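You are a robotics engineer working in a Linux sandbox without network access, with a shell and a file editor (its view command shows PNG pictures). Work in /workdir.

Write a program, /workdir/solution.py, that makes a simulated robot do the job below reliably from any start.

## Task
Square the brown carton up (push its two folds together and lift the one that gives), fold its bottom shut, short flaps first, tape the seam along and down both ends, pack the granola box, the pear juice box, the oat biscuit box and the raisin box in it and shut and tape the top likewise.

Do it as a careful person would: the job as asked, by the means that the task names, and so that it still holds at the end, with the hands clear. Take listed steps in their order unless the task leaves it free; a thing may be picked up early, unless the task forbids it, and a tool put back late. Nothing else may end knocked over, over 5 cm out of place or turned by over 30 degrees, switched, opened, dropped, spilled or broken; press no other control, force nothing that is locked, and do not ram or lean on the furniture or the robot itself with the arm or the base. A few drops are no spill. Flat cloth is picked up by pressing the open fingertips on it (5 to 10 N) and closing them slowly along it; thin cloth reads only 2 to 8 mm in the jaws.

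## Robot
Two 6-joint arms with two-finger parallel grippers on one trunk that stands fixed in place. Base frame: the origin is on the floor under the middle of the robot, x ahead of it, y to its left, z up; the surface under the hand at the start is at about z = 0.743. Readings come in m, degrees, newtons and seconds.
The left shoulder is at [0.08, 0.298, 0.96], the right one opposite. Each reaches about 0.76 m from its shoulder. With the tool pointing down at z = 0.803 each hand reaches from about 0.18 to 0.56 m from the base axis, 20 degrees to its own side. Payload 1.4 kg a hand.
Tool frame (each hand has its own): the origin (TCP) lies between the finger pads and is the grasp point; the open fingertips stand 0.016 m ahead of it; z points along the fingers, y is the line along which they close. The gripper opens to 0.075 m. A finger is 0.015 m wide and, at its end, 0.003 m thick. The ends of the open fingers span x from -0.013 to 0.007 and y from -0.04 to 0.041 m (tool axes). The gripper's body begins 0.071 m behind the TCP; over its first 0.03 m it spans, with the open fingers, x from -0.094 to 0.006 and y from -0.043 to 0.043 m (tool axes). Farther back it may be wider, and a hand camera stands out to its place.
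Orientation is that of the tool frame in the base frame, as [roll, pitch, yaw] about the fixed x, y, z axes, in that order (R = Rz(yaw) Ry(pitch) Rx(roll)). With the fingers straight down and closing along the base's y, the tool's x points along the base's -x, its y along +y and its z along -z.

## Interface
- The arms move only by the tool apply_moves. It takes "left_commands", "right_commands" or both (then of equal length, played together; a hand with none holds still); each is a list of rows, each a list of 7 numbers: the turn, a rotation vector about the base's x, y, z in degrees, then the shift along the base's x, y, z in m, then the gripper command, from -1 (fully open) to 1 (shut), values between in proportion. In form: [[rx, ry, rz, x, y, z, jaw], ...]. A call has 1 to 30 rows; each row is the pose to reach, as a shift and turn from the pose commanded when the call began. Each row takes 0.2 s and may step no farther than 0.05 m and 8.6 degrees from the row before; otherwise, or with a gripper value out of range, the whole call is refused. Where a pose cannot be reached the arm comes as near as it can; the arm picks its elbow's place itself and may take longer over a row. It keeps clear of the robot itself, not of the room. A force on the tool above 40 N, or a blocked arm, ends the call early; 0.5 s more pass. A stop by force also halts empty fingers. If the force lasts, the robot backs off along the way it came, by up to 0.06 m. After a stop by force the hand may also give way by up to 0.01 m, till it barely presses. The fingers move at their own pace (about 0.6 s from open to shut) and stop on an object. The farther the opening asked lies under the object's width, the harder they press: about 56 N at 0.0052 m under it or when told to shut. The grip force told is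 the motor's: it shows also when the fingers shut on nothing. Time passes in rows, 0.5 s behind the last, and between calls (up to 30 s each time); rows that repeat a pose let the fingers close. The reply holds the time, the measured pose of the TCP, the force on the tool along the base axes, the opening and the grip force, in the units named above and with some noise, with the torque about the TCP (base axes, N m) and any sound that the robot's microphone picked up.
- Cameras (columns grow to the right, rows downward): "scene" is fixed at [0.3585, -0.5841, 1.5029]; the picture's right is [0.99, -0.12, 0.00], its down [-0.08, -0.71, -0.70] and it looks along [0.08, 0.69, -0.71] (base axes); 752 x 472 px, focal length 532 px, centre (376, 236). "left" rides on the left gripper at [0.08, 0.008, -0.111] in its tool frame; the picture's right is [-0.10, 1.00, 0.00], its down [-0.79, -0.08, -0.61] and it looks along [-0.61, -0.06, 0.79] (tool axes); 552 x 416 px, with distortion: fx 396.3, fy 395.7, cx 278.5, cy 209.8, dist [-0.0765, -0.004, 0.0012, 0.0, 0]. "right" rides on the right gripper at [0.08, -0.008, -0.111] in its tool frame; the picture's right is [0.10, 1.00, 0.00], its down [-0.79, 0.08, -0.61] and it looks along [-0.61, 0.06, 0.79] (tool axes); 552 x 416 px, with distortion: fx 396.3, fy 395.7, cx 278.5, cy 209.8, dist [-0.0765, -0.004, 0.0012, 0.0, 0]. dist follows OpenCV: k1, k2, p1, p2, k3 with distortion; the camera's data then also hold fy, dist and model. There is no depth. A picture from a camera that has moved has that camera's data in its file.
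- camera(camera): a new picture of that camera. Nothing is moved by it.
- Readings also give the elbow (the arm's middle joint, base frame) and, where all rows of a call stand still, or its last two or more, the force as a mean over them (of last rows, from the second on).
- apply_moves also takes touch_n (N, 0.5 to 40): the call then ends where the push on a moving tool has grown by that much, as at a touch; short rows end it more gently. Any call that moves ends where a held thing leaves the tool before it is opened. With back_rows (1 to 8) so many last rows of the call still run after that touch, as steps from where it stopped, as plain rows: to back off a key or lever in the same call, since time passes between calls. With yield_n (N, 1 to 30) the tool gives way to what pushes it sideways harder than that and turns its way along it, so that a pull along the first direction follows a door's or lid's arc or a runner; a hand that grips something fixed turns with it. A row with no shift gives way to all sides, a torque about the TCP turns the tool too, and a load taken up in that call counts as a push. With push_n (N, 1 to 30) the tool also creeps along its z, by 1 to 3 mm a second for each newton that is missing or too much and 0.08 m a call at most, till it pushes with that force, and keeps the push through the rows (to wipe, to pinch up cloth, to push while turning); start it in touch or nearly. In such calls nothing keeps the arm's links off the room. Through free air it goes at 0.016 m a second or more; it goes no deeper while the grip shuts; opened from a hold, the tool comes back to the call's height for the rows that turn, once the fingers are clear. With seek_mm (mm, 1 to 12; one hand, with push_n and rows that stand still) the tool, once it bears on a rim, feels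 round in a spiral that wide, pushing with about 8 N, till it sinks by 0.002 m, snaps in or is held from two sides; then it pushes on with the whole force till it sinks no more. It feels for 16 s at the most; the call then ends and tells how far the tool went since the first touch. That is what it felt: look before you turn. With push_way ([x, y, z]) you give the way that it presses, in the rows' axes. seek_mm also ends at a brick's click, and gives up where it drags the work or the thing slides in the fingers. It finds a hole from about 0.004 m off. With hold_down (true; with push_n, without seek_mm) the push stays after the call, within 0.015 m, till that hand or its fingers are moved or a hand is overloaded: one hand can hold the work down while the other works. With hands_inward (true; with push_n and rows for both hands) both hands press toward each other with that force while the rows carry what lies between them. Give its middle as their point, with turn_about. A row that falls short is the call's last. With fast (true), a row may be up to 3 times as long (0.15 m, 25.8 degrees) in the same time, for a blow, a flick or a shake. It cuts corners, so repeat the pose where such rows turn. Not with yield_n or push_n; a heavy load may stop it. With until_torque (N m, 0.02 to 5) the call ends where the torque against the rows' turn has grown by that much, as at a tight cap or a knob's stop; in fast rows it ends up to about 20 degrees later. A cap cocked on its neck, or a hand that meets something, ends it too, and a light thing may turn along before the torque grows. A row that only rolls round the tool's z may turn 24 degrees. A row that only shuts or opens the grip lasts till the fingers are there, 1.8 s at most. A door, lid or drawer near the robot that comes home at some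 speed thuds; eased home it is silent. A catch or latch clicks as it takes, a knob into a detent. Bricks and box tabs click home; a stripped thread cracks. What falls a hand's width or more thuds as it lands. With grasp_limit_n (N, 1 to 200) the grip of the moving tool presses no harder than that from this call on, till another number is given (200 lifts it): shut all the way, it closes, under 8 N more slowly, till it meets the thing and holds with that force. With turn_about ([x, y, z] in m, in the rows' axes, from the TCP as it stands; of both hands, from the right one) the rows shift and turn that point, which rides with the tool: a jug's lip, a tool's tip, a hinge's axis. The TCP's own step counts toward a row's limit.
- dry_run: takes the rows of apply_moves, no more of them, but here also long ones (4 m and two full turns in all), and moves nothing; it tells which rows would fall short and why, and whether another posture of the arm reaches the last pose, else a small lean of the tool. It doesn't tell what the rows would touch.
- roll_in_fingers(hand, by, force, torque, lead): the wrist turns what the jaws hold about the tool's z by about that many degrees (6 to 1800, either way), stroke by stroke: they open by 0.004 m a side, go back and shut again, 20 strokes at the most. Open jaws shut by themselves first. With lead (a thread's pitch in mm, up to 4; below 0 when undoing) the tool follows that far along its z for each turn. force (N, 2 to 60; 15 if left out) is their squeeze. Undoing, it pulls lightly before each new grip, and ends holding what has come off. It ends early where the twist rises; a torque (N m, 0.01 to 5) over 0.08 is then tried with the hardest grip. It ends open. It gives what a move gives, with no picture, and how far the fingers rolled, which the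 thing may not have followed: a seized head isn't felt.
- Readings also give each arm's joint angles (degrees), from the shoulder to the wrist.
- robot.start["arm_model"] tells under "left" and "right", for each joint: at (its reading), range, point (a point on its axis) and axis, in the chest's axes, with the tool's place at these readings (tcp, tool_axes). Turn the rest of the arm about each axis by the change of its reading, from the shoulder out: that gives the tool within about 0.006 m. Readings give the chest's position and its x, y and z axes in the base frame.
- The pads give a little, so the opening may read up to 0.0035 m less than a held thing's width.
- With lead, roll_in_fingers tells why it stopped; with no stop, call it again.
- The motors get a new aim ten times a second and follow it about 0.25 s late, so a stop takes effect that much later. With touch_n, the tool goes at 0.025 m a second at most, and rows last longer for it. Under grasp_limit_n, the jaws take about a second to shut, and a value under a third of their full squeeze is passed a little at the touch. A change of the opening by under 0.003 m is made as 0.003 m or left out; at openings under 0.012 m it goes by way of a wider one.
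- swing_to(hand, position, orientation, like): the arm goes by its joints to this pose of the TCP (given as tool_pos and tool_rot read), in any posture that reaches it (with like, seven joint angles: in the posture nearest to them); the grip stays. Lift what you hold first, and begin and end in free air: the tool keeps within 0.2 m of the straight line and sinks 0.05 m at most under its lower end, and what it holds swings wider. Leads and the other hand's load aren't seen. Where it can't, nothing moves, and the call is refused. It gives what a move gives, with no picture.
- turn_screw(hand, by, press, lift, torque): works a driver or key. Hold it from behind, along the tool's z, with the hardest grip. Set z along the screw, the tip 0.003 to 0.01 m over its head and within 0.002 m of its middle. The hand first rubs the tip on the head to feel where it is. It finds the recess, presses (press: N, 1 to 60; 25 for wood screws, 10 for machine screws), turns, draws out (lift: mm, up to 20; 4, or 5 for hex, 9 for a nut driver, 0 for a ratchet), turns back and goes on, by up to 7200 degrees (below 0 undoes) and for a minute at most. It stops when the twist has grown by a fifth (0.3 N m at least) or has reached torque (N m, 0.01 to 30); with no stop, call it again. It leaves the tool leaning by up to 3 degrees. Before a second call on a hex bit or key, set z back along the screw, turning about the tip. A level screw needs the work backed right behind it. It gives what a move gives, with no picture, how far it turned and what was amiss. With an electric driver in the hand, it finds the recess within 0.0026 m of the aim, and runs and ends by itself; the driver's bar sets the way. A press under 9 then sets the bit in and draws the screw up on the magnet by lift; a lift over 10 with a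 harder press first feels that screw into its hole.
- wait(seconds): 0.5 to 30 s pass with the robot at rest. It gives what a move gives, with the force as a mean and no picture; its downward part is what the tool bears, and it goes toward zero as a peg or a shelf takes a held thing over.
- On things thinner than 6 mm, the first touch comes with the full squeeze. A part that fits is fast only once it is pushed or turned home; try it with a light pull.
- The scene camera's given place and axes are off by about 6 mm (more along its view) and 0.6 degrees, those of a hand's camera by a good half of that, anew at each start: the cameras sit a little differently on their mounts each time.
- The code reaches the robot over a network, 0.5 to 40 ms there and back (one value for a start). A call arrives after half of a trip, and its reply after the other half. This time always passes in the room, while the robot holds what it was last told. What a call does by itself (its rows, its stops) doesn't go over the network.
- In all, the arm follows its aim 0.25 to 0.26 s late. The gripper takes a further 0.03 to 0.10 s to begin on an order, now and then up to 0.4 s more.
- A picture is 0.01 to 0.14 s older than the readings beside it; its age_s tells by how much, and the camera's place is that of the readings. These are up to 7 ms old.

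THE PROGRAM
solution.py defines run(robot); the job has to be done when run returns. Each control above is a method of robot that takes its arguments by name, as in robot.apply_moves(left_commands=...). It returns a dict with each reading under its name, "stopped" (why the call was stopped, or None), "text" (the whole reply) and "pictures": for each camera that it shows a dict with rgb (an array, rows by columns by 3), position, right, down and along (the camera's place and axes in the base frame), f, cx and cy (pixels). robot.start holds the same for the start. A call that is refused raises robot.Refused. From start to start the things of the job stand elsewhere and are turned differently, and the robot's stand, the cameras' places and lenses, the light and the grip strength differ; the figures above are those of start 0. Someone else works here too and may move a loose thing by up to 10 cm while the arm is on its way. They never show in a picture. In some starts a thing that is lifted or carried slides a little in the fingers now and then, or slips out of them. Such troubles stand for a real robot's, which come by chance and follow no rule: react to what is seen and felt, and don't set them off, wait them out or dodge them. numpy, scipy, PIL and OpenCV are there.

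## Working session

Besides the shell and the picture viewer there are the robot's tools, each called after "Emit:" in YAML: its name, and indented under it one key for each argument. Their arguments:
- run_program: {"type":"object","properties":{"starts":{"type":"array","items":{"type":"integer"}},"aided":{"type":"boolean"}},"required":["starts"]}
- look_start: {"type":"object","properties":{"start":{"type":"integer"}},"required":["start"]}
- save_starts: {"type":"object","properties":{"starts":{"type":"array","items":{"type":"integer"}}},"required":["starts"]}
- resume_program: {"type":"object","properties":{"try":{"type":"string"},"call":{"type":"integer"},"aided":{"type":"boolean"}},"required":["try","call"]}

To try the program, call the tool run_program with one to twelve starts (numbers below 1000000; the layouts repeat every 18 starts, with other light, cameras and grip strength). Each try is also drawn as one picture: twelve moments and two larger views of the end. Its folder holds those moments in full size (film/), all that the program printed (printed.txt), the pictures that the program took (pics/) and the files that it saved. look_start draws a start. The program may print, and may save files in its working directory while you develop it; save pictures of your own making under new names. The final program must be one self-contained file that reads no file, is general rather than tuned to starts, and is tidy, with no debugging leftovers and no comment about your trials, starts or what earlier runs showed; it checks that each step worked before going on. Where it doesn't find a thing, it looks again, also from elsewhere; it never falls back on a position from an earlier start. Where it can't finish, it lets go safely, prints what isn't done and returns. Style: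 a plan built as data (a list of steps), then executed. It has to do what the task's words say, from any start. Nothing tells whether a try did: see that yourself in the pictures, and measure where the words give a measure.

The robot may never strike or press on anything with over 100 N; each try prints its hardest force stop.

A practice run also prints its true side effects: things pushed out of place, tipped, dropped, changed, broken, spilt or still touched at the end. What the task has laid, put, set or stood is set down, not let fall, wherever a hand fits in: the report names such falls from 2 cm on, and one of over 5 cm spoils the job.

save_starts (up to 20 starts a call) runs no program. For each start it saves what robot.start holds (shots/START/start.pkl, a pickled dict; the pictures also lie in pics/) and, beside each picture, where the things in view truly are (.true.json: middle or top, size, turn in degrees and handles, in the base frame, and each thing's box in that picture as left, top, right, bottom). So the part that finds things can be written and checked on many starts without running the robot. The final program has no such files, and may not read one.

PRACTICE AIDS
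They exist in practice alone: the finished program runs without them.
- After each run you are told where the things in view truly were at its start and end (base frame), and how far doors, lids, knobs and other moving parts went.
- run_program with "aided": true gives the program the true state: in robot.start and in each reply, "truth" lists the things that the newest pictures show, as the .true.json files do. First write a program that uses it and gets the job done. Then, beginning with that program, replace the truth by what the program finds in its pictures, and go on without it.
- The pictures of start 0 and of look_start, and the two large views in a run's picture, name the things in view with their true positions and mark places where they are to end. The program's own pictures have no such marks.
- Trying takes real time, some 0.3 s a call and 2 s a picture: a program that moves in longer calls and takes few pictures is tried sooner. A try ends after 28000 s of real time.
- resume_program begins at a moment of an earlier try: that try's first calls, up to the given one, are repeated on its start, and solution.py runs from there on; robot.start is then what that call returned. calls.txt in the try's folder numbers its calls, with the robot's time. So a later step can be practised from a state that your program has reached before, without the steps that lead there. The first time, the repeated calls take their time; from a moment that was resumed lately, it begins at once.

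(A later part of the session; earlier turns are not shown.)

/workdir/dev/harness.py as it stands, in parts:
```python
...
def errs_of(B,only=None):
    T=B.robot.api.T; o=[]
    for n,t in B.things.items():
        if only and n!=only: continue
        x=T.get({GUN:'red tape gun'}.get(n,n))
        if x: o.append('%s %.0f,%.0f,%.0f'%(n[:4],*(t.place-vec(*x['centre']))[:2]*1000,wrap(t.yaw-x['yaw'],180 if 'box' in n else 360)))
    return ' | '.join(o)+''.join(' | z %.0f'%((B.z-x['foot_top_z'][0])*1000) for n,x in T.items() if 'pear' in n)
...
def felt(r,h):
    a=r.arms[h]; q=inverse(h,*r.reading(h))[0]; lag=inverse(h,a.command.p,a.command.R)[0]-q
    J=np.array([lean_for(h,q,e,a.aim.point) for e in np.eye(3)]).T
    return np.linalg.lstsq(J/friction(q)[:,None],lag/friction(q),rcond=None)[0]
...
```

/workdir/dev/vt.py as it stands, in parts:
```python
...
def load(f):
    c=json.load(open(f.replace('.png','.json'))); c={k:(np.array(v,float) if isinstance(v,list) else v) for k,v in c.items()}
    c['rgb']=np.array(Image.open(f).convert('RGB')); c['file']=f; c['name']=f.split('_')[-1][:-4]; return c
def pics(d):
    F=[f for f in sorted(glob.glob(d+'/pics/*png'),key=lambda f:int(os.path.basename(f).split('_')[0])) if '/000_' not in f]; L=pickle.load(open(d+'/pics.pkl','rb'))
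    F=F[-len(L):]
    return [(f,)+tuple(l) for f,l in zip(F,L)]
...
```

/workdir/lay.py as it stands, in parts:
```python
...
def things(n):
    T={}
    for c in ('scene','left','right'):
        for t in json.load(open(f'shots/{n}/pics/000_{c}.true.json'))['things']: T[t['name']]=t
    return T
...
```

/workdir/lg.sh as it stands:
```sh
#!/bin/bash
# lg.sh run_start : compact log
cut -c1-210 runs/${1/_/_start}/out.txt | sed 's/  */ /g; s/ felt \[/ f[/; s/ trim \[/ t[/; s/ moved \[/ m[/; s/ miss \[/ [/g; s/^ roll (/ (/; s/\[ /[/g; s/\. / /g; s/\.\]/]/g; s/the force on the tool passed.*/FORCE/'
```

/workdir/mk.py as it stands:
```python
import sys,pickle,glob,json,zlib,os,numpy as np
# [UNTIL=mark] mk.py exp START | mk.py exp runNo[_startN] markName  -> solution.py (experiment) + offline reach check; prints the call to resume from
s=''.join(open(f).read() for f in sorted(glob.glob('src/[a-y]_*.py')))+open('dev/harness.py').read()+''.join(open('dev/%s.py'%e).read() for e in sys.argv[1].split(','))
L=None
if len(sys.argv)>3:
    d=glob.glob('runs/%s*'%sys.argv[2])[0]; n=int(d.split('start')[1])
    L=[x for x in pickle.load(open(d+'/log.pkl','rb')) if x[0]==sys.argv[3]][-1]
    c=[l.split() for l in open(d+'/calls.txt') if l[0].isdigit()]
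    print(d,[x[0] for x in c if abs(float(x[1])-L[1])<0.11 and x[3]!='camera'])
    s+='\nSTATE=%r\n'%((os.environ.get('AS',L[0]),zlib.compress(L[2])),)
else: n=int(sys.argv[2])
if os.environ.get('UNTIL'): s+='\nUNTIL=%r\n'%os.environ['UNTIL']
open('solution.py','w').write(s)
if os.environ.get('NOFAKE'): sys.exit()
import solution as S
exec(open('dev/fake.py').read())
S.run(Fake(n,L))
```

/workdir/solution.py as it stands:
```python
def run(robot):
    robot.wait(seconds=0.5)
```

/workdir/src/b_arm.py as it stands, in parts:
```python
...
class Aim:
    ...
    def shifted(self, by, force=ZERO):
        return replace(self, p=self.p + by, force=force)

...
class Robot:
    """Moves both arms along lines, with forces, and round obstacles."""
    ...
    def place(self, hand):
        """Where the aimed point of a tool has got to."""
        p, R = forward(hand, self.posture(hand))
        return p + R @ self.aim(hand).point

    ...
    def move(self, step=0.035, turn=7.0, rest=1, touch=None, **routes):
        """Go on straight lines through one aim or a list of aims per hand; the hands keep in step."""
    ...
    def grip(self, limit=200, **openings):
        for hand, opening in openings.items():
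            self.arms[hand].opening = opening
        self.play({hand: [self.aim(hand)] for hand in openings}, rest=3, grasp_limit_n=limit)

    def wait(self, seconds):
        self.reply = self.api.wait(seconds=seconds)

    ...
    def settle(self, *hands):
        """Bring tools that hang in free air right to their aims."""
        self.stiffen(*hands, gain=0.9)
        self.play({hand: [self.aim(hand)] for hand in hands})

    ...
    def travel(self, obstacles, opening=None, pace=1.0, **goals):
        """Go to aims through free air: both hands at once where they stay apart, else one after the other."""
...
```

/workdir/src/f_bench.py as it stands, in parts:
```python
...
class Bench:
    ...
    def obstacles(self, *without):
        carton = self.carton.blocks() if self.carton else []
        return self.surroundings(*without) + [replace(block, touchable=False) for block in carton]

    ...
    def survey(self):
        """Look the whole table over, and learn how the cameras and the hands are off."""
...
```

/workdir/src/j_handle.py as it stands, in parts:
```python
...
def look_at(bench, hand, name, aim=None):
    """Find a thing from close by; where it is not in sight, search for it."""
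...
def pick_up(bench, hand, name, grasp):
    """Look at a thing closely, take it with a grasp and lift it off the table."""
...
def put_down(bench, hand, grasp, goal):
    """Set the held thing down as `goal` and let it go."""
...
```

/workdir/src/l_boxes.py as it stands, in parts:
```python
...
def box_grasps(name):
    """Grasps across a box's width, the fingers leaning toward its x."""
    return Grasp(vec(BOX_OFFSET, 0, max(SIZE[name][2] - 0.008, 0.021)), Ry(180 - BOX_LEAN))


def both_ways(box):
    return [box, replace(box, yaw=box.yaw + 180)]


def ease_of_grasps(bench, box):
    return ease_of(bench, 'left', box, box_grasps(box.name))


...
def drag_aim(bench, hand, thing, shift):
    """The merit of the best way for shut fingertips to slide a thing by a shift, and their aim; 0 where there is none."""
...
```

Emit:
resume_program:
  try: "101_start15"
  call: 635

```text
start 15: the program ran to its end; ended at 949 s after 1 calls; force stops 0; side effects: none; picture: runs/102_start15/film.png
truly, at the start (base frame, m): brown carton middle [0.414, -0.29, 0.748], turned -107.0 degrees; granola box middle [0.372, 0.104, 0.764], turned -128.0 degrees; brown carton inside top [0.372, -0.277, 0.835], turned -107.0 degrees; pear juice box middle [0.508, 0.049, 0.764], turned -3.0 degrees; oat biscuit box middle [0.449, -0.043, 0.761], turned 84.0 degrees; raisin box middle [0.619, 0.014, 0.758], turned -147.0 degrees; brown carton left bottom flap middle [0.339, -0.23, 0.755], turned to 0.0 degrees (shut 90.0, open 0.0); brown carton front bottom flap middle [0.325, -0.262, 0.748], turned to 0.0 degrees (shut 90.0, open 0.0); brown carton left wall middle [0.425, -0.256, 0.755], turned to 2.0 degrees (shut 90.0, open 0.0); brown carton back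 bottom flap middle [0.275, -0.425, 0.758], turned to 0.0 degrees (shut 90.0, open 0.0); brown carton left top flap middle [0.511, -0.283, 0.755], turned to 0.0 degrees (shut 90.0, open 0.0); brown carton back wall middle [0.364, -0.452, 0.758], turned to 178.0 degrees (shut 90.0, open 0.0); brown carton front top flap middle [0.504, -0.318, 0.748], turned to 0.0 degrees (shut 90.0, open 0.0); brown carton back top flap middle [0.454, -0.48, 0.758], turned to 0.0 degrees (shut 90.0, open 0.0)
truly, at the end (base frame, m): brown carton middle [0.434, -0.071, 0.798], turned -130.0 degrees; granola box middle [0.366, -0.083, 0.771], turned 47.0 degrees; brown carton inside top [0.368, -0.015, 0.754], turned -130.0 degrees; pear juice box middle [0.395, 0.172, 0.764], turned -22.0 degrees; oat biscuit box middle [0.308, -0.032, 0.768], turned 51.0 degrees; raisin box middle [0.425, 0.001, 0.765], turned -130.0 degrees; brown carton right top flap middle [0.289, -0.108, 0.888], turned to -0.0 degrees (shut 90.0, open 0.0); brown carton back top flap middle [0.301, 0.042, 0.892], turned to -0.7 degrees (shut 90.0, open 0.0); brown carton right wall middle [0.288, -0.107, 0.798], turned to 89.8 degrees (shut 90.0, open 0.0); brown carton front top flap middle [0.433, -0.071, 0.892], turned to 0.9 degrees (shut 90.0, open 0.0); brown carton back wall middle [0.301, 0.041, 0.798], turned to 90.2 degrees (shut 90.0, open 0.0); brown carton left top flap middle [0.447, 0.079, 0.888], turned to -1.5 degrees (shut 90.0, open 0.0); brown carton right bottom flap middle [0.317, -0.075, 0.752], turned to 89.8 degrees (shut 90.0, open 0.0); brown carton left wall middle [0.447, 0.078, 0.798], turned to 89.8 degrees (shut 90.0, open 0.0); brown carton back bottom flap middle [0.334,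 0.013, 0.748], turned to 90.1 degrees (shut 90.0, open 0.0); brown carton front bottom flap middle [0.401, -0.043, 0.748], turned to 90.1 degrees (shut 90.0, open 0.0)
truly, parts that move: brown carton left bottom flap turns from 90 (shut) to 0 (open) degrees: 0 at the start, 0 to 106.3 on the way, 89.8 at the end; brown carton front bottom flap turns from 90 (shut) to 0 (open) degrees: 0 at the start, -1.6 to 90.3 on the way, 90.1 at the end; brown carton left wall turns from 90 (shut) to 0 (open) degrees: 2 at the start, 2 to 135 on the way, 89.8 at the end; brown carton back bottom flap turns from 90 (shut) to 0 (open) degrees: 0 at the start, -8.1 to 90.3 on the way, 90.1 at the end; brown carton left top flap turns from 90 (shut) to 0 (open) degrees: 0 at the start, -1.6 to 4.1 on the way, -1.5 at the end; brown carton back wall turns from 90 (shut) to 0 (open) degrees: 178 at the start, 45 to 178 on the way, 90.2 at the end; brown carton front top flap turns from 90 (shut) to 0 (open) degrees: 0 at the start, -8.9 to 9 on the way, 0.9 at the end; brown carton back top flap turns from 90 (shut) to 0 (open) degrees: 0 at the start, -0.7 to 10 on the way, -0.7 at the end
```

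```bash
cd /workdir && cat > dev/j1.py <<'EOF'

_send=Robot.send
def _s(r,rows,options):
    n=_send(r,rows,options); a=r.arms['left']; R=r.reply
    if not r.api.fake: print('    t=%.1f'%R['time_s'],'z %.0f aim %.0f'%((r.place('left')[2]-_B.z)*1000,(a.aim.p[2]-_B.z)*1000),'F',np.round(R['left_wrist_force']),'felt',felt(r,'left').round(),'op',R['left_opening'],'grip',R['left_grip_force'],options)
    return n
Robot.send=_s
EOF
UNTIL=pack4 timeout 300 python3 mk.py p,j1 101_start15 pack3
```

```text
runs/101_start15 ['635']
kinematics ok, cpu 2
```

Emit:
resume_program:
  try: "101_start15"
  call: 635
  aided: true

```text
start 15: the program ran to its end; ended at 1020 s after 55 calls; force stops 0; side effects: none; picture: runs/103_start15/film.png
truly, at the start (base frame, m): brown carton middle [0.414, -0.29, 0.748], turned -107.0 degrees; granola box middle [0.372, 0.104, 0.764], turned -128.0 degrees; brown carton inside top [0.372, -0.277, 0.835], turned -107.0 degrees; pear juice box middle [0.508, 0.049, 0.764], turned -3.0 degrees; oat biscuit box middle [0.449, -0.043, 0.761], turned 84.0 degrees; raisin box middle [0.619, 0.014, 0.758], turned -147.0 degrees; brown carton left bottom flap middle [0.339, -0.23, 0.755], turned to 0.0 degrees (shut 90.0, open 0.0); brown carton front bottom flap middle [0.325, -0.262, 0.748], turned to 0.0 degrees (shut 90.0, open 0.0); brown carton left wall middle [0.425, -0.256, 0.755], turned to 2.0 degrees (shut 90.0, open 0.0); brown carton back bottom flap middle [0.275, -0.425, 0.758], turned to 0.0 degrees (shut 90.0, open 0.0); brown carton left top flap middle [0.511, -0.283, 0.755], turned to 0.0 degrees (shut 90.0, open 0.0); brown carton back wall middle [0.364, -0.452, 0.758], turned to 178.0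 degrees (shut 90.0, open 0.0); brown carton front top flap middle [0.504, -0.318, 0.748], turned to 0.0 degrees (shut 90.0, open 0.0); brown carton back top flap middle [0.454, -0.48, 0.758], turned to 0.0 degrees (shut 90.0, open 0.0)
truly, at the end (base frame, m): brown carton middle [0.43, -0.065, 0.798], turned -130.0 degrees; granola box middle [0.363, -0.078, 0.771], turned 47.0 degrees; brown carton inside top [0.364, -0.01, 0.754], turned -130.0 degrees; pear juice box middle [0.376, 0.059, 0.77], turned 49.0 degrees; oat biscuit box middle [0.305, -0.028, 0.768], turned 52.0 degrees; raisin box middle [0.422, 0.005, 0.765], turned -129.0 degrees; brown carton right top flap middle [0.286, -0.104, 0.888], turned to -0.0 degrees (shut 90.0, open 0.0); brown carton back top flap middle [0.297, 0.045, 0.892], turned to 0.5 degrees (shut 90.0, open 0.0); brown carton right wall middle [0.285, -0.103, 0.798], turned to 89.8 degrees (shut 90.0, open 0.0); brown carton front top flap middle [0.43, -0.065, 0.892], turned to 0.9 degrees (shut 90.0, open 0.0); brown carton back wall middle [0.297, 0.046, 0.798], turned to 90.2 degrees (shut 90.0, open 0.0); brown carton left top flap middle [0.441, 0.084, 0.888], turned to -0.3 degrees (shut 90.0, open 0.0); brown carton right bottom flap middle [0.313, -0.07, 0.752], turned to 89.7 degrees (shut 90.0, open 0.0); brown carton left wall middle [0.441, 0.084, 0.798], turned to 89.8 degrees (shut 90.0, open 0.0); brown carton back bottom flap middle [0.33, 0.018, 0.748], turned to 90.0 degrees (shut 90.0, open 0.0); brown carton front bottom flap middle [0.397, -0.038, 0.748], turned to 90.0 degrees (shut 90.0, open 0.0)
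truly, parts that move: brown carton left bottom flap turns from 90 (shut) to 0 (open) degrees: 0 at the start, 0 to 89.8 on the way, 89.7 at the end; brown carton front bottom flap turns from 90 (shut) to 0 (open) degrees: 0 at the start, 0 to 90.1 on the way, 90 at the end; brown carton left wall turns from 90 (shut) to 0 (open) degrees: 2 at the start, 2 to 89.8 on the way, 89.8 at the end; brown carton back bottom flap turns from 90 (shut) to 0 (open) degrees: 0 at the start, 0 to 90.1 on the way, 90 at the end; brown carton left top flap turns from 90 (shut) to 0 (open) degrees: 0 at the start, -1.5 to 0 on the way, -0.3 at the end; brown carton back wall turns from 90 (shut) to 0 (open) degrees: 178 at the start, 90.2 to 178 on the way, 90.2 at the end; brown carton front top flap turns from 90 (shut) to 0 (open) degrees: 0 at the start, 0 to 0.9 on the way, 0.9 at the end; brown carton back top flap turns from 90 (shut) to 0 (open) degrees: 0 at the start, -0.7 to 3.5 on the way, 0.5 at the end
```

```bash
cd /workdir && ./lg.sh 103_15
```

```text
 > choose_station (0.37 -0.01 -40) -> (0.37 -0.01 -40) spare 0.017 
 > drag pear juice box (0.40 0.17 -21) -> (0.44 0.18 -21) left z [0.47 -0.18 -0.87] nx -0.17
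 t=954.0 z 135 aim 130 F [-1 -1 5] f[1 0 -8] op 0.075 grip 0.0 {}
 locate pear juice box 13 0.93 30
 spot True pear 1,3,1 | z -4
 t=958.9 z 75 aim 76 F [4 1 -1] f[-1 1 2] op 0.0 grip 37.2 {}
 t=959.9 z 75 aim 76 F [3 -1 -1] f[-1 2 5] op 0.0 grip 37.3 {}
 t=960.8 z 49 aim 54 F [1 1 1] f[4 -3 -6] op 0.0 grip 36.9 {}
 t=962.5 z 36 aim 34 F [-2 3 14] f[4 -4 -13] op 0.0 grip 37.2 {}
 t=964.1 z 36 aim 34 F [-6 -1 9] f[0 3 -3] op 0.0 grip 37.0 {}
 t=965.4 z 72 aim 71 F [-1 0 -2] f[-4 4 7] op 0.0 grip 36.8 {}
 locate pear juice box 7 0.8 27
 spot True pear 1,-3,1 | z -3
 t=966.5 z 51 aim 54 F [-3 1 1] f[3 -2 -5] op 0.0 grip 37.7 {}
 t=968.3 z 35 aim 34 F [-2 2 13] f[3 -3 -11] op 0.0 grip 37.1 {}
 t=969.6 z 35 aim 34 F [-6 -2 7] f[0 4 -3] op 0.0 grip 37.2 {}
 t=970.9 z 73 aim 71 F [0 0 -2] f[-3 2 5] op 0.0 grip 36.7 {}
 locate pear juice box 7 0.86 38
 spot True pear 0,-3,0 | z -3
 t=972.0 z 48 aim 54 F [-1 1 2] f[3 -2 -6] op 0.0 grip 36.8 {}
 t=973.8 z 35 aim 34 F [-2 2 12] f[4 -4 -12] op 0.0 grip 36.7 {}
 t=974.9 z 35 aim 34 F [-5 -3 9] f[1 3 -5] op 0.0 grip 36.9 {}
 t=976.2 z 73 aim 71 F [0 -1 -2] f[-2 2 4] op 0.0 grip 36.9 {}
 locate pear juice box 7 0.85 40
 spot True pear -0,-3,-0 | z -3
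 t=980.9 z 160 aim 160 F [-0 1 -2] f[-1 0 6] op 0.075 grip 0.0 {}
 locate pear juice box 13 0.82 25
 spot True pear 2,-2,-0 | z -3
 > pick_up pear juice box (0.44 0.18 -25) off 0.000 dip 65
 t=982.3 z 127 aim 128 F [4 -2 0] f[1 -0 1] op 0.075 grip 0.1 {}
 locate pear juice box 7 0.77 24
 spot True pear 3,1,1 | z -3
 t=984.7 z 88 aim 92 F [-1 0 2] f[-0 -1 -3] op 0.075 grip 0.1 {}
 t=985.6 z 89 aim 92 F [-0 2 -1] f[-1 -1 3] op 0.075 grip 0.1 {}
 locate pear juice box 13 0.92 25
 spot True pear 3,-2,-0 | z -3
 t=990.0 z 25 aim 28 F [1 0 2] f[1 -1 -6] op 0.075 grip 0.1 {'touch_n': 20}
 t=993.3 z 23 aim 28 F [-1 0 4] f[1 -1 -5] op 0.0462 grip 11.4 {'grasp_limit_n': 12}
 t=994.9 z 90 aim 92 F [1 -0 -4] f[-2 1 7] op 0.0462 grip 11.6 {}
 t=999.6 z 236 aim 240 F [-4 5 -4] f[-1 -0 3] op 0.0462 grip 11.7 {}
 t=1000.6 z 240 aim 240 F [-1 3 -4] f[-0 0 5] op 0.0462 grip 11.4 {}
 peek#16 t=1001 | err [1 2 -4] 0 wall 89.8 bb=90 fb=90 lb=90
 t=1004.2 z 82 aim 85 F [-5 3 -2] f[-1 0 1] op 0.0462 grip 11.3 {}
 t=1005.1 z 84 aim 85 F [-1 0 -2] f[-0 0 3] op 0.0462 grip 11.3 {}
 t=1006.2 z 70 aim 73 F [0 -1 1] f[0 1 -4] op 0.0462 grip 11.5 {}
 t=1007.4 z 58 aim 60 F [-0 -1 0] f[1 1 -5] op 0.0462 grip 10.8 {}
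 t=1008.5 z 45 aim 48 F [-1 0 0] f[1 1 -5] op 0.0462 grip 11.5 {}
 t=1009.6 z 32 aim 35 F [-0 0 -0] f[1 1 -5] op 0.0462 grip 11.7 {}
 peek#18 t=1010 | err [1 2 -4] 0 wall 89.8 bb=90 fb=90 lb=90 rb=90
 pear juice box [0 0 0.028] [0 155 0] -12 [-1.846 -1.097 -3.228]
 t=1011.0 z 32 aim 35 F [-1 -1 1] f[1 1 -5] op 0.0592 grip 0.2 {'grasp_limit_n': 200}
 t=1014.4 z 244 aim 240 F [2 1 -2] f[-1 1 5] op 0.059 grip 0.1 {}
 peek#19 t=1014 | err [5 -3 -4] -1 wall 89.8 fb=90 lb=90 rb=90
 packed: gran [38 -54 -23] yaw -3 tilt 0 | oat [-38 -53 -26] yaw 2 tilt 0 | rais [29 48 -29] yaw 1 tilt 0 | pear [-41 59 -24] yaw -1 tilt 0 |
 t=1019.6 z 327 aim 328 F [2 -1 3] f[-1 0 1] op 0.075 grip 0.1 {}
 see#22 t=1020 [0.365 -0.007] yaw -39 skew 0 n2 f0 l0 r2 sup 0.57/152 | err [2 2 -4] 0 wall 89.8 bb=90 fb=90 lb=90 rb=90
== mark pack4 1019.6 cpu 3
== mark end 1019.6 cpu 3
```

```bash
cd /workdir && python3 - <<'EOF'
import pickle
for d in ('101_start15','103_start15'):
    P=pickle.load(open('runs/%s/pics.pkl'%d,'rb'))[0]
    L=[(i+1,p[0],p[1],p[2]['pear juice box']) for i,p in enumerate(P) if 'pear juice box' in p[2] and p[1]>947]
    print(d,[(i,c[0],t) for i,c,t,_ in L]); print(L[-1][3])
EOF
grep -h -i "heard" runs/044*/out.txt | head
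```

```text
101_start15 [(263, 'l', 947.9), (264, 'r', 947.9), (265, 's', 947.9), (266, 'l', 954.2), (267, 's', 954.2), (268, 'l', 965.8), (269, 's', 965.8), (270, 'l', 971.3), (271, 's', 971.3), (272, 'l', 976.6), (273, 's', 976.6), (274, 'l', 980.9), (275, 's', 980.9), (276, 'l', 982.3), (277, 's', 982.3), (278, 'l', 985.9), (279, 's', 985.9), (280, 's', 1000.3), (281, 'l', 1000.3), (282, 's', 1009.5), (283, 'l', 1009.5), (284, 'l', 1014.4), (285, 'l', 1019.6), (286, 'r', 1019.6), (287, 's', 1019.6), (288, 's', 1033.8), (289, 'l', 1033.8), (290, 'l', 1043.3), (291, 'r', 1043.3), (292, 's', 1043.3), (293, 's', 1058.4), (294, 'l', 1058.4), (295, 'l', 1067.8), (296, 'r', 1067.8), (297, 's', 1067.8), (298, 'l', 1089.0), (299, 'r', 1089.0), (300, 's', 1089.0), (301, 's', 1094.9)]
{'name': 'pear juice box', 'centre': [0.396, 0.004, 0.77], 'size': [0.09, 0.05, 0.036], 'yaw': 88.0, 'tilt': 0, 'foot_top_z': [0.752, 0.788]}
103_start15 [(1, 'l', 954.0), (2, 's', 954.0), (3, 'l', 965.4), (4, 's', 965.4), (5, 'l', 970.9), (6, 's', 970.9), (7, 'l', 976.2), (8, 's', 976.2), (9, 'l', 980.9), (10, 's', 980.9), (11, 'l', 982.3), (12, 's', 982.3), (13, 'l', 985.6), (14, 's', 985.6), (15, 's', 1000.6), (16, 'l', 1000.6), (17, 's', 1009.6), (18, 'l', 1009.6), (19, 'l', 1014.4), (21, 'r', 1019.6), (22, 's', 1019.6)]
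{'name': 'pear juice box', 'centre': [0.376, 0.059, 0.77], 'size': [0.09, 0.05, 0.036], 'yaw': 49.0, 'tilt': 0, 'foot_top_z': [0.752, 0.788]}
```

```bash
cd /workdir && cat > dev/j2.py <<'EOF'

def main(B,done):
    B.survey(); r=B.robot; print(errs_of(B))
    k=int(abs(B.carton.place[0]*1e5))%1
    order=list(BOXES); pear=order.pop(order.index('pear juice box'))
    T=r.api.T; mode=0 if B.carton.place[1]>-0.2 else 1
    print('carton',B.carton.place,'mode',mode)
    order.insert(mode,pear)
    for name,what in zip(order,(0,8,13,18)):
        try:
            box=B.things[name]
            if what==0:
                ways=both_ways(box); e=np.array([ease_of_grasps(B,w) for w in ways]); w,g=np.unravel_index(e.argmax(),e.shape)
                B.things[name]=ways[w]; grasp=box_grasps(name)[g]; pick_up(B,'left',name,grasp); t=B.things[name]
                aim=grasp.on(t.place,t.yaw); r.move(step=0.008,left=aim); ts=[]
                for i in range(22):
                    t0=r.api.t; r.grip(left=SIZE[name][1]+0.009); ts.append(round(r.api.t-t0,1)); r.grip(12,left=0.0)
                print(name,'cycles',ts); put_down(B,'left',grasp,t)
            else:
                look_at(B,'left',name); box=B.things[name]
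                m,aim=drag_aim(B,'left',box,0.01*EY); assert m
                r.travel(B.obstacles(),0.0,left=aim.shifted(0.04*UP)); r.settle('left'); F=[]
                for i in range(3):
                    r.move(step=0.015,rest=0,left=aim.shifted(0.018*UP))
                    r.move(step=0.004,rest=0,left=[aim.shifted(0.004*UP),aim.shifted(-0.002*UP,-what*UP)])
                    F.append((r.reply['left_wrist_force'][2],felt(r,'left')[2].round(1))); r.move(step=0.015,left=aim.shifted(0.035*UP))
                print(name,'press',what,F)
        except Exception as e: print(name,what,repr(e))
EOF
for n in 14 0 17 1; do V=900 timeout 300 python3 mk.py p,j2 $n | cut -c1-200 | grep -v "^  "; done
```

```text
carton [ 0.383 -0.217  0.732] mode 1
granola box cycles [1.3, 1.3, 1.3, 1.3, 1.3, 1.3, 1.3, 1.3, 1.3, 1.3, 1.3, 1.3, 1.3, 1.3, 1.3, 1.3, 1.3, 1.3, 1.3, 1.3, 1.3, 1.3]
pear juice box press 8 [(0.0, np.float64(-11.1)), (0.0, np.float64(-11.1)), (0.0, np.float64(-11.1))]
oat biscuit box press 13 [(0.0, np.float64(-12.6)), (0.0, np.float64(-12.6)), (0.0, np.float64(-12.6))]
raisin box press 18 [(0.0, np.float64(-19.2)), (0.0, np.float64(-19.2)), (0.0, np.float64(-19.2))]
== mark end 150.3 cpu 1


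carton [ 0.41  -0.033  0.747] mode 0
pear juice box cycles [1.3, 1.3, 1.3, 1.3, 1.3, 1.3, 1.3, 1.3, 1.3, 1.3, 1.3, 1.3, 1.3, 1.3, 1.3, 1.3, 1.3, 1.3, 1.3, 1.3, 1.3, 1.3]
granola box press 8 [(0.0, np.float64(-11.6)), (0.0, np.float64(-11.6)), (0.0, np.float64(-11.6))]
oat biscuit box press 13 [(0.0, np.float64(-14.1)), (0.0, np.float64(-14.1)), (0.0, np.float64(-14.1))]
raisin box press 18 [(0.0, np.float64(-19.2)), (0.0, np.float64(-19.2)), (0.0, np.float64(-19.2))]
== mark end 149.9 cpu 1


carton [ 0.48  -0.168  0.731] mode 0
pear juice box cycles [1.3, 1.3, 1.3, 1.3, 1.3, 1.3, 1.3, 1.3, 1.3, 1.3, 1.3, 1.3, 1.3, 1.3, 1.3, 1.3, 1.3, 1.3, 1.3, 1.3, 1.3, 1.3]
granola box press 8 [(-0.3, np.float64(-15.8)), (-0.3, np.float64(-15.8)), (-0.3, np.float64(-15.8))]
oat biscuit box press 13 [(-0.3, np.float64(-14.2)), (-0.3, np.float64(-14.2)), (-0.3, np.float64(-14.2))]
raisin box press 18 [(-0.3, np.float64(-19.3)), (-0.3, np.float64(-19.3)), (-0.3, np.float64(-19.3))]
== mark end 143.9 cpu 1


carton [ 0.464 -0.187  0.746] mode 0
pear juice box cycles [1.3, 1.3, 1.3, 1.3, 1.3, 1.3, 1.3, 1.3, 1.3, 1.3, 1.3, 1.3, 1.3, 1.3, 1.3, 1.3, 1.3, 1.3, 1.3, 1.3, 1.3, 1.3]
granola box press 8 [(-0.1, np.float64(-9.6)), (-0.1, np.float64(-9.6)), (-0.1, np.float64(-9.6))]
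oat biscuit box press 13 [(-0.1, np.float64(-12.8)), (-0.1, np.float64(-12.8)), (-0.1, np.float64(-12.8))]
raisin box press 18 [(-0.1, np.float64(-17.7)), (-0.1, np.float64(-17.7)), (-0.1, np.float64(-17.7))]
== mark end 149.7 cpu 1
```

Emit:
run_program:
  starts: [14,0]
  aided: true

```text
start 14: the program ran to its end; ended at 206 s after 128 calls; force stops 0; side effects: none; picture: runs/104_start14/film.png
truly, at the start (base frame, m): brown carton middle [0.406, -0.132, 0.732], turned -104.0 degrees; granola box middle [0.365, 0.134, 0.749], turned 25.0 degrees; brown carton inside top [0.362, -0.121, 0.819], turned -104.0 degrees; pear juice box middle [0.308, 0.313, 0.749], turned 147.0 degrees; oat biscuit box middle [0.606, 0.206, 0.746], turned 83.0 degrees; raisin box middle [0.521, 0.278, 0.743], turned 93.0 degrees; brown carton left bottom flap middle [0.327, -0.076, 0.739], turned to 0.0 degrees (shut 90.0, open 0.0); brown carton front bottom flap middle [0.315, -0.109, 0.732], turned to 0.0 degrees (shut 90.0, open 0.0); brown carton left wall middle [0.414, -0.098, 0.739], turned to 2.0 degrees (shut 90.0, open 0.0); brown carton back bottom flap middle [0.272, -0.274, 0.742], turned to 0.0 degrees (shut 90.0, open 0.0); brown carton right bottom flap middle [0.267, -0.309, 0.735], turned to -0.0 degrees (shut 90.0, open 0.0); brown carton back wall middle [0.363, -0.297, 0.742], turned to 178.0 degrees (shut 90.0, open 0.0); brown carton left top flap middle [0.502, -0.121, 0.739], turned to 0.0 degrees (shut 90.0, open 0.0); brown carton front top flap middle [0.497, -0.156, 0.732], turned to 0.0 degrees (shut 90.0, open 0.0); brown carton right wall middle [0.355, -0.331, 0.735], turned to 2.0 degrees (shut 90.0, open 0.0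); brown carton back top flap middle [0.454, -0.32, 0.742], turned to 0.0 degrees (shut 90.0, open 0.0)
truly, at the end (base frame, m): oat biscuit box middle [0.569, 0.211, 0.746], turned 84.0 degrees; raisin box middle [0.486, 0.281, 0.742], turned 92.0 degrees; brown carton right bottom flap middle [0.267, -0.309, 0.735], turned to -0.0 degrees (shut 90.0, open 0.0); brown carton back bottom flap middle [0.272, -0.274, 0.742], turned to 0.0 degrees (shut 90.0, open 0.0); brown carton right wall middle [0.355, -0.331, 0.735], turned to 2.0 degrees (shut 90.0, open 0.0); brown carton back wall middle [0.363, -0.297, 0.742], turned to 178.0 degrees (shut 90.0, open 0.0); brown carton left wall middle [0.414, -0.098, 0.739], turned to 2.0 degrees (shut 90.0, open 0.0); brown carton left top flap middle [0.502, -0.121, 0.739], turned to 0.0 degrees (shut 90.0, open 0.0); brown carton right top flap middle [0.442, -0.353, 0.735], turned to -0.0 degrees (shut 90.0, open 0.0); brown carton back top flap middle [0.454, -0.32, 0.742], turned to 0.0 degrees (shut 90.0, open 0.0); brown carton front top flap middle [0.497, -0.156, 0.732], turned to 0.0 degrees (shut 90.0, open 0.0)
truly, parts that move: brown carton left bottom flap turns from 90 (shut) to 0 (open) degrees: 0 at the start, 0 to 0 on the way, 0 at the end; brown carton front bottom flap turns from 90 (shut) to 0 (open) degrees: 0 at the start, 0 to 0 on the way, 0 at the end; brown carton left wall turns from 90 (shut) to 0 (open) degrees: 2 at the start, 2 to 2 on the way, 2 at the end; brown carton back bottom flap turns from 90 (shut) to 0 (open) degrees: 0 at the start, 0 to 0 on the way, 0 at the end; brown carton right bottom flap turns from 90 (shut) to 0 (open) degrees: -0 at the start, -0 to -0 on the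 way, -0 at the end; brown carton back wall turns from 90 (shut) to 0 (open) degrees: 178 at the start, 178 to 178 on the way, 178 at the end; brown carton left top flap turns from 90 (shut) to 0 (open) degrees: 0 at the start, 0 to 0 on the way, 0 at the end; brown carton front top flap turns from 90 (shut) to 0 (open) degrees: 0 at the start, 0 to 0 on the way, 0 at the end

start 0: the program ran to its end; ended at 208 s after 128 calls; force stops 0; side effects: none; picture: runs/104_start0/film.png
truly, at the start (base frame, m): brown carton middle [0.381, 0.049, 0.745], turned -70.0 degrees; granola box middle [0.296, 0.315, 0.761], turned -62.0 degrees; brown carton inside top [0.339, 0.034, 0.831], turned -70.0 degrees; pear juice box middle [0.433, 0.293, 0.761], turned -133.0 degrees; oat biscuit box middle [0.577, 0.228, 0.758], turned -107.0 degrees; raisin box middle [0.52, 0.382, 0.755], turned -83.0 degrees; brown carton front bottom flap middle [0.293, 0.017, 0.745], turned to 0.0 degrees (shut 90.0, open 0.0); brown carton left bottom flap middle [0.284, 0.051, 0.752], turned to 0.0 degrees (shut 90.0, open 0.0); brown carton left wall middle [0.369, 0.082, 0.752], turned to 2.0 degrees (shut 90.0, open 0.0); brown carton back bottom flap middle [0.351, -0.143, 0.754], turned to 0.0 degrees (shut 90.0, open 0.0); brown carton right bottom flap middle [0.367, -0.174, 0.748], turned to -0.0 degrees (shut 90.0, open 0.0); brown carton back wall middle [0.439, -0.11, 0.754], turned to 178.0 degrees (shut 90.0, open 0.0); brown carton right wall middle [0.451, -0.144, 0.748], turned to 2.0 degrees (shut 90.0, open 0.0); brown carton left top flap middle [0.453, 0.113, 0.752], turned to 0.0 degrees (shut 90.0, open 0.0); brown carton front top flap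 middle [0.469, 0.081, 0.745], turned to 0.0 degrees (shut 90.0, open 0.0); brown carton back top flap middle [0.527, -0.078, 0.754], turned to 0.0 degrees (shut 90.0, open 0.0)
truly, at the end (base frame, m): granola box middle [0.296, 0.315, 0.761], turned -62.0 degrees; brown carton inside top [0.339, 0.034, 0.831], turned -70.0 degrees; pear juice box middle [0.427, 0.283, 0.761], turned -133.0 degrees; oat biscuit box middle [0.506, 0.278, 0.758], turned -107.0 degrees; raisin box middle [0.484, 0.376, 0.755], turned -82.0 degrees; brown carton left top flap middle [0.453, 0.113, 0.752], turned to 0.0 degrees (shut 90.0, open 0.0); brown carton front top flap middle [0.469, 0.081, 0.745], turned to 0.0 degrees (shut 90.0, open 0.0); brown carton left wall middle [0.369, 0.082, 0.752], turned to 2.0 degrees (shut 90.0, open 0.0); leaflet middle [0.809, 0.094, 0.876], turned -85.0 degrees; brown carton left bottom flap middle [0.284, 0.051, 0.752], turned to 0.0 degrees (shut 90.0, open 0.0); brown carton front bottom flap middle [0.293, 0.017, 0.745], turned to 0.0 degrees (shut 90.0, open 0.0)
truly, parts that move: brown carton front bottom flap turns from 90 (shut) to 0 (open) degrees: 0 at the start, 0 to 0 on the way, 0 at the end; brown carton left bottom flap turns from 90 (shut) to 0 (open) degrees: 0 at the start, 0 to 0 on the way, 0 at the end; brown carton left wall turns from 90 (shut) to 0 (open) degrees: 2 at the start, 2 to 2 on the way, 2 at the end; brown carton back bottom flap turns from 90 (shut) to 0 (open) degrees: 0 at the start, 0 to 0 on the way, 0 at the end; brown carton right bottom flap turns from 90 (shut) to 0 (open) degrees: -0 at the start, -0 to -0 on the way, -0 at the end; brown carton back wall turns from 90 (shut) to 0 (open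) degrees: 178 at the start, 178 to 178 on the way, 178 at the end; brown carton right wall turns from 90 (shut) to 0 (open) degrees: 2 at the start, 2 to 2 on the way, 2 at the end; brown carton left top flap turns from 90 (shut) to 0 (open) degrees: 0 at the start, 0 to 0 on the way, 0 at the end
```

```bash
cd /workdir && grep -h -v -E "^   (locate|spot)" runs/104*/out.txt | sed 's/np.float64//g' | cut -c1-250
```

```text
gran 1,-1,-0 | pear 2,-0,-0 | oat  1,-2,1 | rais 1,-0,0 | z 4
carton [ 0.41  -0.034  0.747] mode 0
  > pick_up pear juice box (0.43 0.29 47) off 0.015 dip 55
pear juice box cycles [1.5, 1.5, 1.6, 1.5, 1.3, 1.5, 1.5, 1.5, 1.6, 1.5, 1.5, 1.5, 1.5, 1.5, 1.5, 1.5, 1.5, 1.5, 1.5, 1.7, 1.3, 1.5]
  > put_down (0.43 0.29 47)
granola box press 8 [(8.4, (-12.5)), (9.5, (-11.7)), (9.7, (-10.5))]
oat biscuit box press 13 [(8.8, (-7.6)), (8.5, (-7.7)), (8.9, (-8.4))]
raisin box press 18 [(21.1, (-17.8)), (21.9, (-18.7)), (20.2, (-18.0))]
== mark end 207.8 cpu 15
gran 2,-1,0 | pear 2,1,0 | oat  3,-1,-1 | rais 3,0,-1 | tape 6,-1,0 | z 1
carton [ 0.383 -0.218  0.732] mode 1
  > pick_up granola box (0.37 0.13 25) off 0.000 dip 55
granola box cycles [1.5, 1.6, 1.5, 1.3, 1.6, 1.5, 1.5, 1.5, 1.6, 1.5, 1.5, 1.6, 1.5, 1.5, 1.6, 1.5, 1.5, 1.5, 1.6, 1.5, 1.5, 1.6]
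  > put_down (0.37 0.13 25)
pear juice box press 8 [(12.7, (-14.2)), (7.2, (-13.4)), (8.0, (-13.9))]
oat biscuit box press 13 [(15.3, (-12.7)), (17.7, (-12.3)), (17.5, (-13.1))]
raisin box press 18 [(19.4, (-19.5)), (19.6, (-18.1)), (20.9, (-19.1))]
== mark end 205.9 cpu 14
```

```bash
cd /workdir; cat > solution.py <<'EOF'
def run(robot):
    print({k:v for k,v in robot.start.items() if k.startswith('left_') or k=='time_s'})
    robot.wait(seconds=0.5)
EOF
```

```text
(no output)
```

Emit:
resume_program:
  try: "101_start15"
  call: 674

```text
start 15: the program ran to its end; ended at 996 s after 1 calls; force stops 0; side effects: bp juice broken; bp juice is still touched; picture: runs/105_start15/film.png
truly, at the start (base frame, m): brown carton middle [0.414, -0.29, 0.748], turned -107.0 degrees; granola box middle [0.372, 0.104, 0.764], turned -128.0 degrees; brown carton inside top [0.372, -0.277, 0.835], turned -107.0 degrees; pear juice box middle [0.508, 0.049, 0.764], turned -3.0 degrees; oat biscuit box middle [0.449, -0.043, 0.761], turned 84.0 degrees; raisin box middle [0.619, 0.014, 0.758], turned -147.0 degrees; brown carton left bottom flap middle [0.339, -0.23, 0.755], turned to 0.0 degrees (shut 90.0, open 0.0); brown carton front bottom flap middle [0.325, -0.262, 0.748], turned to 0.0 degrees (shut 90.0, open 0.0); brown carton left wall middle [0.425, -0.256, 0.755], turned to 2.0 degrees (shut 90.0, open 0.0); brown carton back bottom flap middle [0.275, -0.425, 0.758], turned to 0.0 degrees (shut 90.0, open 0.0); brown carton left top flap middle [0.511, -0.283, 0.755], turned to 0.0 degrees (shut 90.0, open 0.0); brown carton back wall middle [0.364, -0.452, 0.758], turned to 178.0 degrees (shut 90.0, open 0.0); brown carton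 front top flap middle [0.504, -0.318, 0.748], turned to 0.0 degrees (shut 90.0, open 0.0); brown carton back top flap middle [0.454, -0.48, 0.758], turned to 0.0 degrees (shut 90.0, open 0.0)
truly, at the end (base frame, m): brown carton middle [0.433, -0.072, 0.798], turned -130.0 degrees; granola box middle [0.365, -0.084, 0.771], turned 47.0 degrees; brown carton inside top [0.367, -0.016, 0.754], turned -130.0 degrees; pear juice box middle [0.429, 0.179, 0.827], turned -23.0 degrees; oat biscuit box middle [0.308, -0.033, 0.768], turned 51.0 degrees; raisin box middle [0.425, 0.0, 0.765], turned -129.0 degrees; brown carton left wall middle [0.446, 0.077, 0.798], turned to 89.8 degrees (shut 90.0, open 0.0); brown carton left top flap middle [0.445, 0.076, 0.888], turned to 1.5 degrees (shut 90.0, open 0.0); brown carton left bottom flap middle [0.418, 0.044, 0.752], turned to 89.8 degrees (shut 90.0, open 0.0); brown carton back wall middle [0.301, 0.04, 0.798], turned to 90.2 degrees (shut 90.0, open 0.0); brown carton back top flap middle [0.302, 0.04, 0.892], turned to 1.4 degrees (shut 90.0, open 0.0); brown carton back bottom flap middle [0.334, 0.012, 0.748], turned to 90.0 degrees (shut 90.0, open 0.0); brown carton front bottom flap middle [0.401, -0.044, 0.748], turned to 90.0 degrees (shut 90.0, open 0.0); brown carton front top flap middle [0.433, -0.072, 0.892], turned to 0.9 degrees (shut 90.0, open 0.0); brown carton right bottom flap middle [0.316, -0.076, 0.752], turned to 89.8 degrees (shut 90.0, open 0.0); brown carton right wall middle [0.288, -0.109, 0.798], turned to 89.8 degrees (shut 90.0, open 0.0)
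truly, parts that move: brown carton left bottom flap turns from 90 (shut) to 0 (open) degrees: 0 at the start, 0 to 89.8 on the way, 89.8 at the end; brown carton front bottom flap turns from 90 (shut) to 0 (open) degrees: 0 at the start, 0 to 90.1 on the way, 90 at the end; brown carton left wall turns from 90 (shut) to 0 (open) degrees: 2 at the start, 2 to 89.8 on the way, 89.8 at the end; brown carton back bottom flap turns from 90 (shut) to 0 (open) degrees: 0 at the start, 0 to 90.1 on the way, 90 at the end; brown carton left top flap turns from 90 (shut) to 0 (open) degrees: 0 at the start, -1.5 to 1.5 on the way, 1.5 at the end; brown carton back wall turns from 90 (shut) to 0 (open) degrees: 178 at the start, 90.2 to 178 on the way, 90.2 at the end; brown carton front top flap turns from 90 (shut) to 0 (open) degrees: 0 at the start, 0 to 0.9 on the way, 0.9 at the end; brown carton back top flap turns from 90 (shut) to 0 (open) degrees: 0 at the start, -0.7 to 3.1 on the way, 1.4 at the end
{'time_s': 994.7, 'left_tool_pos': [0.4263, 0.1803, 0.8326], 'left_tool_rot': [-177.1, 24.1, 157.5], 'left_wrist_force': [-1.2, 0.1, -3.6], 'left_torque': [0.01, -0.06, -0.02], 'left_opening': 0.0462, 'left_grip_force': 11.4, 'left_joint angles': [16.4, 21.4, 0.0, 114.9, 20.0, 84.6, -5.6], 'left_elbow': [0.1719, 0.267, 1.2061]}
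```

```bash
cd /workdir; cat src/g_shift.py
```

```text
# ---------------------------------------------------------------- moving the carton between two fingertips

ENOUGH = 0.02       # room to spare beyond which one posture is as good as another
HOLDABLE = 0.005    # the least room with which the fingertips hold the carton well


def slips(aims):
    """Which fingertips would meet the card with their narrow side, which does not grip."""
    return np.abs(aims.R[..., 0] @ unit(aims.force)) > 0.2


def side_of(carton, bearing, aside):
    """Where a fingertip meets the side of the carton that faces a bearing, and which way it pushes."""
    height = 0.0 if carton.flat else carton.centre[2] - carton.place[2] + 0.02 * abs(cos(carton.tip))
    spot = Rz(bearing) @ vec(1, aside, 0) * (carton if carton.flat else replace(carton, skew=0.0)).half_extent()
    return carton.place + Rz(carton.yaw) @ spot + height * UP, -direction(carton.yaw + bearing)


def two_tip_hold(bench, path, bearing, aside=0.0):
    """The best way for both hands to hold the carton along a path, the left one on the side facing a bearing."""
    robot, stages, least = bench.robot, [{} for _ in path], 1.0
    swivel, dip, roll, share = combinations(range(-90, 91, 15), (25, 40, 55, 70, 85), (0, 180), (0, 0.5, 1))
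    for hand, facing in (('left', bearing), ('right', bearing + 180)):
        tests = []
        for carton, stage in zip(path, stages):
            spot, inward = side_of(carton, facing, aside * SIDE[hand])
            R = slant(path[0].yaw + facing + 180 + swivel + share * (carton.yaw - path[0].yaw), dip)
            other = robot.arms['left'].joints(stage['left'])[0] if stage else None
            tests.append((Aim(spot, R @ Rz(heading(inward @ R) + 90 + roll), inward), bench.surroundings() + carton.blocks(), other))
        ends = [(aims.shifted(-0.03 * aims.force), *rest) for aims, *rest in (tests[0], tests[-1])]
        spare = robot.comfort(hand, tests + ends, 0.0)
        # A tip that leans into its push rises as the wrist gives, and would slip over a flat carton.
        awkward = np.abs(cos(swivel) * sin(2 * dip)) / 100 if path[0].flat else np.abs(dip - 45) / 30000
        best = np.argmax(np.minimum(spare, ENOUGH) - awkward - np.abs(swivel) / 30000)
        least = min(least, spare[best], bench.from_edge(ends[0][0].p) if path[0].flat else 1.0)
        for stage, (aims, *_) in zip(stages, tests):
            stage[hand] = aims[best]
    return least, stages


def miss_between(carton, goal):
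    return norm((carton.place - goal.place) * LEVEL) + 0.003 * abs(carton.yaw - goal.yaw)


def plan_shift(bench, goal):
    """The path that brings the carton nearest to the goal in one hold, and the hands' aims along it."""
    start, things = bench.carton, bench.surroundings()[1:]
    spots = [replace(goal, place=goal.place + vec(x, y, 0)) for x, y in ((0, 0), (-0.06, 0), (-0.1, 0.06))]
    paths = [[start.toward(spot, shift * min(1, k * haste), turn * k ** haste) for k in np.linspace(0, 1, 5)]
             for spot in spots for shift, turn, haste in zip(*combinations((1, 0.5), (1, 0.65, 0.35, 0), (1, 2)))]
    options, asides = [], (0, 0.65, -0.65) if start.flat else (0,)
    bearings = (90, 0, 180) if start.flat or start.tip != -90 else (90,)
    for path in sorted(paths, key=lambda path: miss_between(path[-1], goal)):
        gaps = [distance_to(things, carton.outline() + 0.01 * UP).min() for carton in path]
        if (min(gaps) < min(0.008, gaps[0] - 0.003) or bench.table.distance(path[-1].place - 0.1 * UP) > -0.07
                or miss_between(path[-1], goal) > 0.9 * miss_between(start, goal)):
            continue
        for aside, bearing in itertools.product(asides, bearings):
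            options.append((*two_tip_hold(bench, path, bearing, aside), path))
            if options[-1][0] > (3 if start.flat else 1) * HOLDABLE:
                return options[-1][1:]
    if not options or max(option[0] for option in options) < 0:
        raise Failed('there is no way to slide the carton')
    return max(options, key=lambda option: option[0])[1:]


def each(stage, change):
    return {hand: change(aim) for hand, aim in stage.items()}


def land_on_table(bench, stage):
    """Bring shut fingertips down on the table; gives how far above their aims they come to rest."""
    robot = bench.robot
    robot.travel(bench.obstacles(), 0.0, **each(stage, lambda aim: aim.shifted(0.07 * UP)))
    robot.move(step=0.012, rest=0, **each(stage, lambda aim: aim.shifted(0.035 * UP)))
    robot.move(step=0.004, rest=2, **each(stage, lambda aim: aim.shifted(-0.008 * UP)))
    return {hand: (robot.place(hand) - aim.p) * UP for hand, aim in stage.items()}


def shift_carton(bench, goal):
    """Slide and turn the carton on the table, as far toward the goal as one hold allows."""
    robot, carton = bench.robot, bench.carton
    stages, path = plan_shift(bench, replace(carton, place=goal.place, yaw=goal.yaw))
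    beside = each(stages[0], lambda aim: aim.shifted(-0.028 * aim.force))
    if carton.flat:
        rise = land_on_table(bench, beside)
        stages = [{hand: aim.shifted(rise[hand], aim.force) for hand, aim in stage.items()} for stage in stages]
    else:
        robot.travel(bench.obstacles(), 0.0, **beside)
    squeeze, press = (7, 3 * UP) if carton.flat else (3.5 + 2.5 * carton.based + len(bench.packed), ZERO)
    held = [each(stage, lambda aim: replace(aim, force=squeeze * aim.force - press)) for stage in stages]
    robot.follow([each(held[0], lambda aim: replace(aim, force=share * aim.force)) for share in np.linspace(0, 1, 8)], step=0.005)
    off, inward = {hand: robot.place(hand) - held[0][hand].p for hand in SIDE}, stages[0]['left'].force
    shoved = sum(off.values()) / 2 @ inward * inward
    ends = {hand: held[-1][hand].p + Rz(path[-1].yaw - carton.yaw) @ (off[hand] - shoved) for hand in SIDE}
    bench.carton = path[-1]
    robot.follow(held[1:], step=0.014)
    for _ in range(3):
        lag = {hand: (ends[hand] - robot.place(hand)) * LEVEL for hand in SIDE}
        print('      lag', *[(v * 1000).round() for v in lag.values()])
        if not 0.004 < max(map(norm, lag.values())) < 0.07:
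            break
        robot.move(step=0.008, **{hand: robot.aim(hand).shifted(lag[hand], robot.aim(hand).force) for hand in SIDE})
    robot.move(step=0.012, **each(stages[-1], lambda aim: aim.shifted(-0.03 * aim.force)))
    robot.move(rest=0, **each(stages[-1], lambda aim: aim.shifted(0.03 * (UP - aim.force))))
    bench.look()
```

Emit:
resume_program:
  try: "101_start15"
  call: 672

```text
start 15: the program ran to its end; ended at 991 s after 1 calls; force stops 0; side effects: bp juice broken; picture: runs/106_start15/film.png
truly, at the start (base frame, m): brown carton middle [0.414, -0.29, 0.748], turned -107.0 degrees; granola box middle [0.372, 0.104, 0.764], turned -128.0 degrees; brown carton inside top [0.372, -0.277, 0.835], turned -107.0 degrees; pear juice box middle [0.508, 0.049, 0.764], turned -3.0 degrees; oat biscuit box middle [0.449, -0.043, 0.761], turned 84.0 degrees; raisin box middle [0.619, 0.014, 0.758], turned -147.0 degrees; brown carton left bottom flap middle [0.339, -0.23, 0.755], turned to 0.0 degrees (shut 90.0, open 0.0); brown carton front bottom flap middle [0.325, -0.262, 0.748], turned to 0.0 degrees (shut 90.0, open 0.0); brown carton left wall middle [0.425, -0.256, 0.755], turned to 2.0 degrees (shut 90.0, open 0.0); brown carton back bottom flap middle [0.275, -0.425, 0.758], turned to 0.0 degrees (shut 90.0, open 0.0); brown carton left top flap middle [0.511, -0.283, 0.755], turned to 0.0 degrees (shut 90.0, open 0.0); brown carton back wall middle [0.364, -0.452, 0.758], turned to 178.0 degrees (shut 90.0, open 0.0); brown carton front top flap middle [0.504, -0.318, 0.748], turned to 0.0 degrees (shut 90.0, open 0.0); brown carton back top flap middle [0.454, -0.48, 0.758], turned to 0.0 degrees (shut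 90.0, open 0.0)
truly, at the end (base frame, m): brown carton middle [0.433, -0.072, 0.798], turned -130.0 degrees; granola box middle [0.365, -0.084, 0.771], turned 47.0 degrees; brown carton inside top [0.367, -0.016, 0.754], turned -130.0 degrees; pear juice box middle [0.434, 0.175, 0.763], turned -24.0 degrees; oat biscuit box middle [0.308, -0.033, 0.768], turned 51.0 degrees; raisin box middle [0.425, 0.0, 0.765], turned -129.0 degrees; brown carton left wall middle [0.446, 0.077, 0.798], turned to 89.8 degrees (shut 90.0, open 0.0); brown carton left bottom flap middle [0.418, 0.044, 0.752], turned to 89.8 degrees (shut 90.0, open 0.0); brown carton left top flap middle [0.445, 0.076, 0.888], turned to 1.5 degrees (shut 90.0, open 0.0); brown carton back wall middle [0.301, 0.04, 0.798], turned to 90.2 degrees (shut 90.0, open 0.0); brown carton back bottom flap middle [0.334, 0.012, 0.748], turned to 90.0 degrees (shut 90.0, open 0.0); brown carton front bottom flap middle [0.401, -0.044, 0.748], turned to 90.0 degrees (shut 90.0, open 0.0); brown carton back top flap middle [0.302, 0.04, 0.892], turned to 1.4 degrees (shut 90.0, open 0.0); brown carton front top flap middle [0.433, -0.072, 0.892], turned to 0.9 degrees (shut 90.0, open 0.0); brown carton right bottom flap middle [0.316, -0.076, 0.752], turned to 89.8 degrees (shut 90.0, open 0.0); brown carton right wall middle [0.288, -0.109, 0.798], turned to 89.8 degrees (shut 90.0, open 0.0)
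truly, parts that move: brown carton left bottom flap turns from 90 (shut) to 0 (open) degrees: 0 at the start, 0 to 89.8 on the way, 89.8 at the end; brown carton front bottom flap turns from 90 (shut) to 0 (open) degrees: 0 at the start, 0 to 90.1 on the way, 90 at the end; brown carton left wall turns from 90 (shut) to 0 (open) degrees: 2 at the start, 2 to 89.8 on the way, 89.8 at the end; brown carton back bottom flap turns from 90 (shut) to 0 (open) degrees: 0 at the start, 0 to 90.1 on the way, 90 at the end; brown carton left top flap turns from 90 (shut) to 0 (open) degrees: 0 at the start, -1.5 to 1.5 on the way, 1.5 at the end; brown carton back wall turns from 90 (shut) to 0 (open) degrees: 178 at the start, 90.2 to 178 on the way, 90.2 at the end; brown carton front top flap turns from 90 (shut) to 0 (open) degrees: 0 at the start, 0 to 0.9 on the way, 0.9 at the end; brown carton back top flap turns from 90 (shut) to 0 (open) degrees: 0 at the start, -0.7 to 3.1 on the way, 1.4 at the end
{'time_s': 989.9, 'left_tool_pos': [0.4309, 0.1781, 0.7669], 'left_tool_rot': [-177.3, 24.2, 157.3], 'left_wrist_force': [0.1, 0.5, 3.0], 'left_torque': [0.05, 0.05, -0.06], 'left_opening': 0.075, 'left_grip_force': 0.0, 'left_joint angles': [16.6, 31.5, 0.0, 118.2, 6.6, 84.9, -5.6], 'left_elbow': [0.2109, 0.255, 1.1851]}
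```

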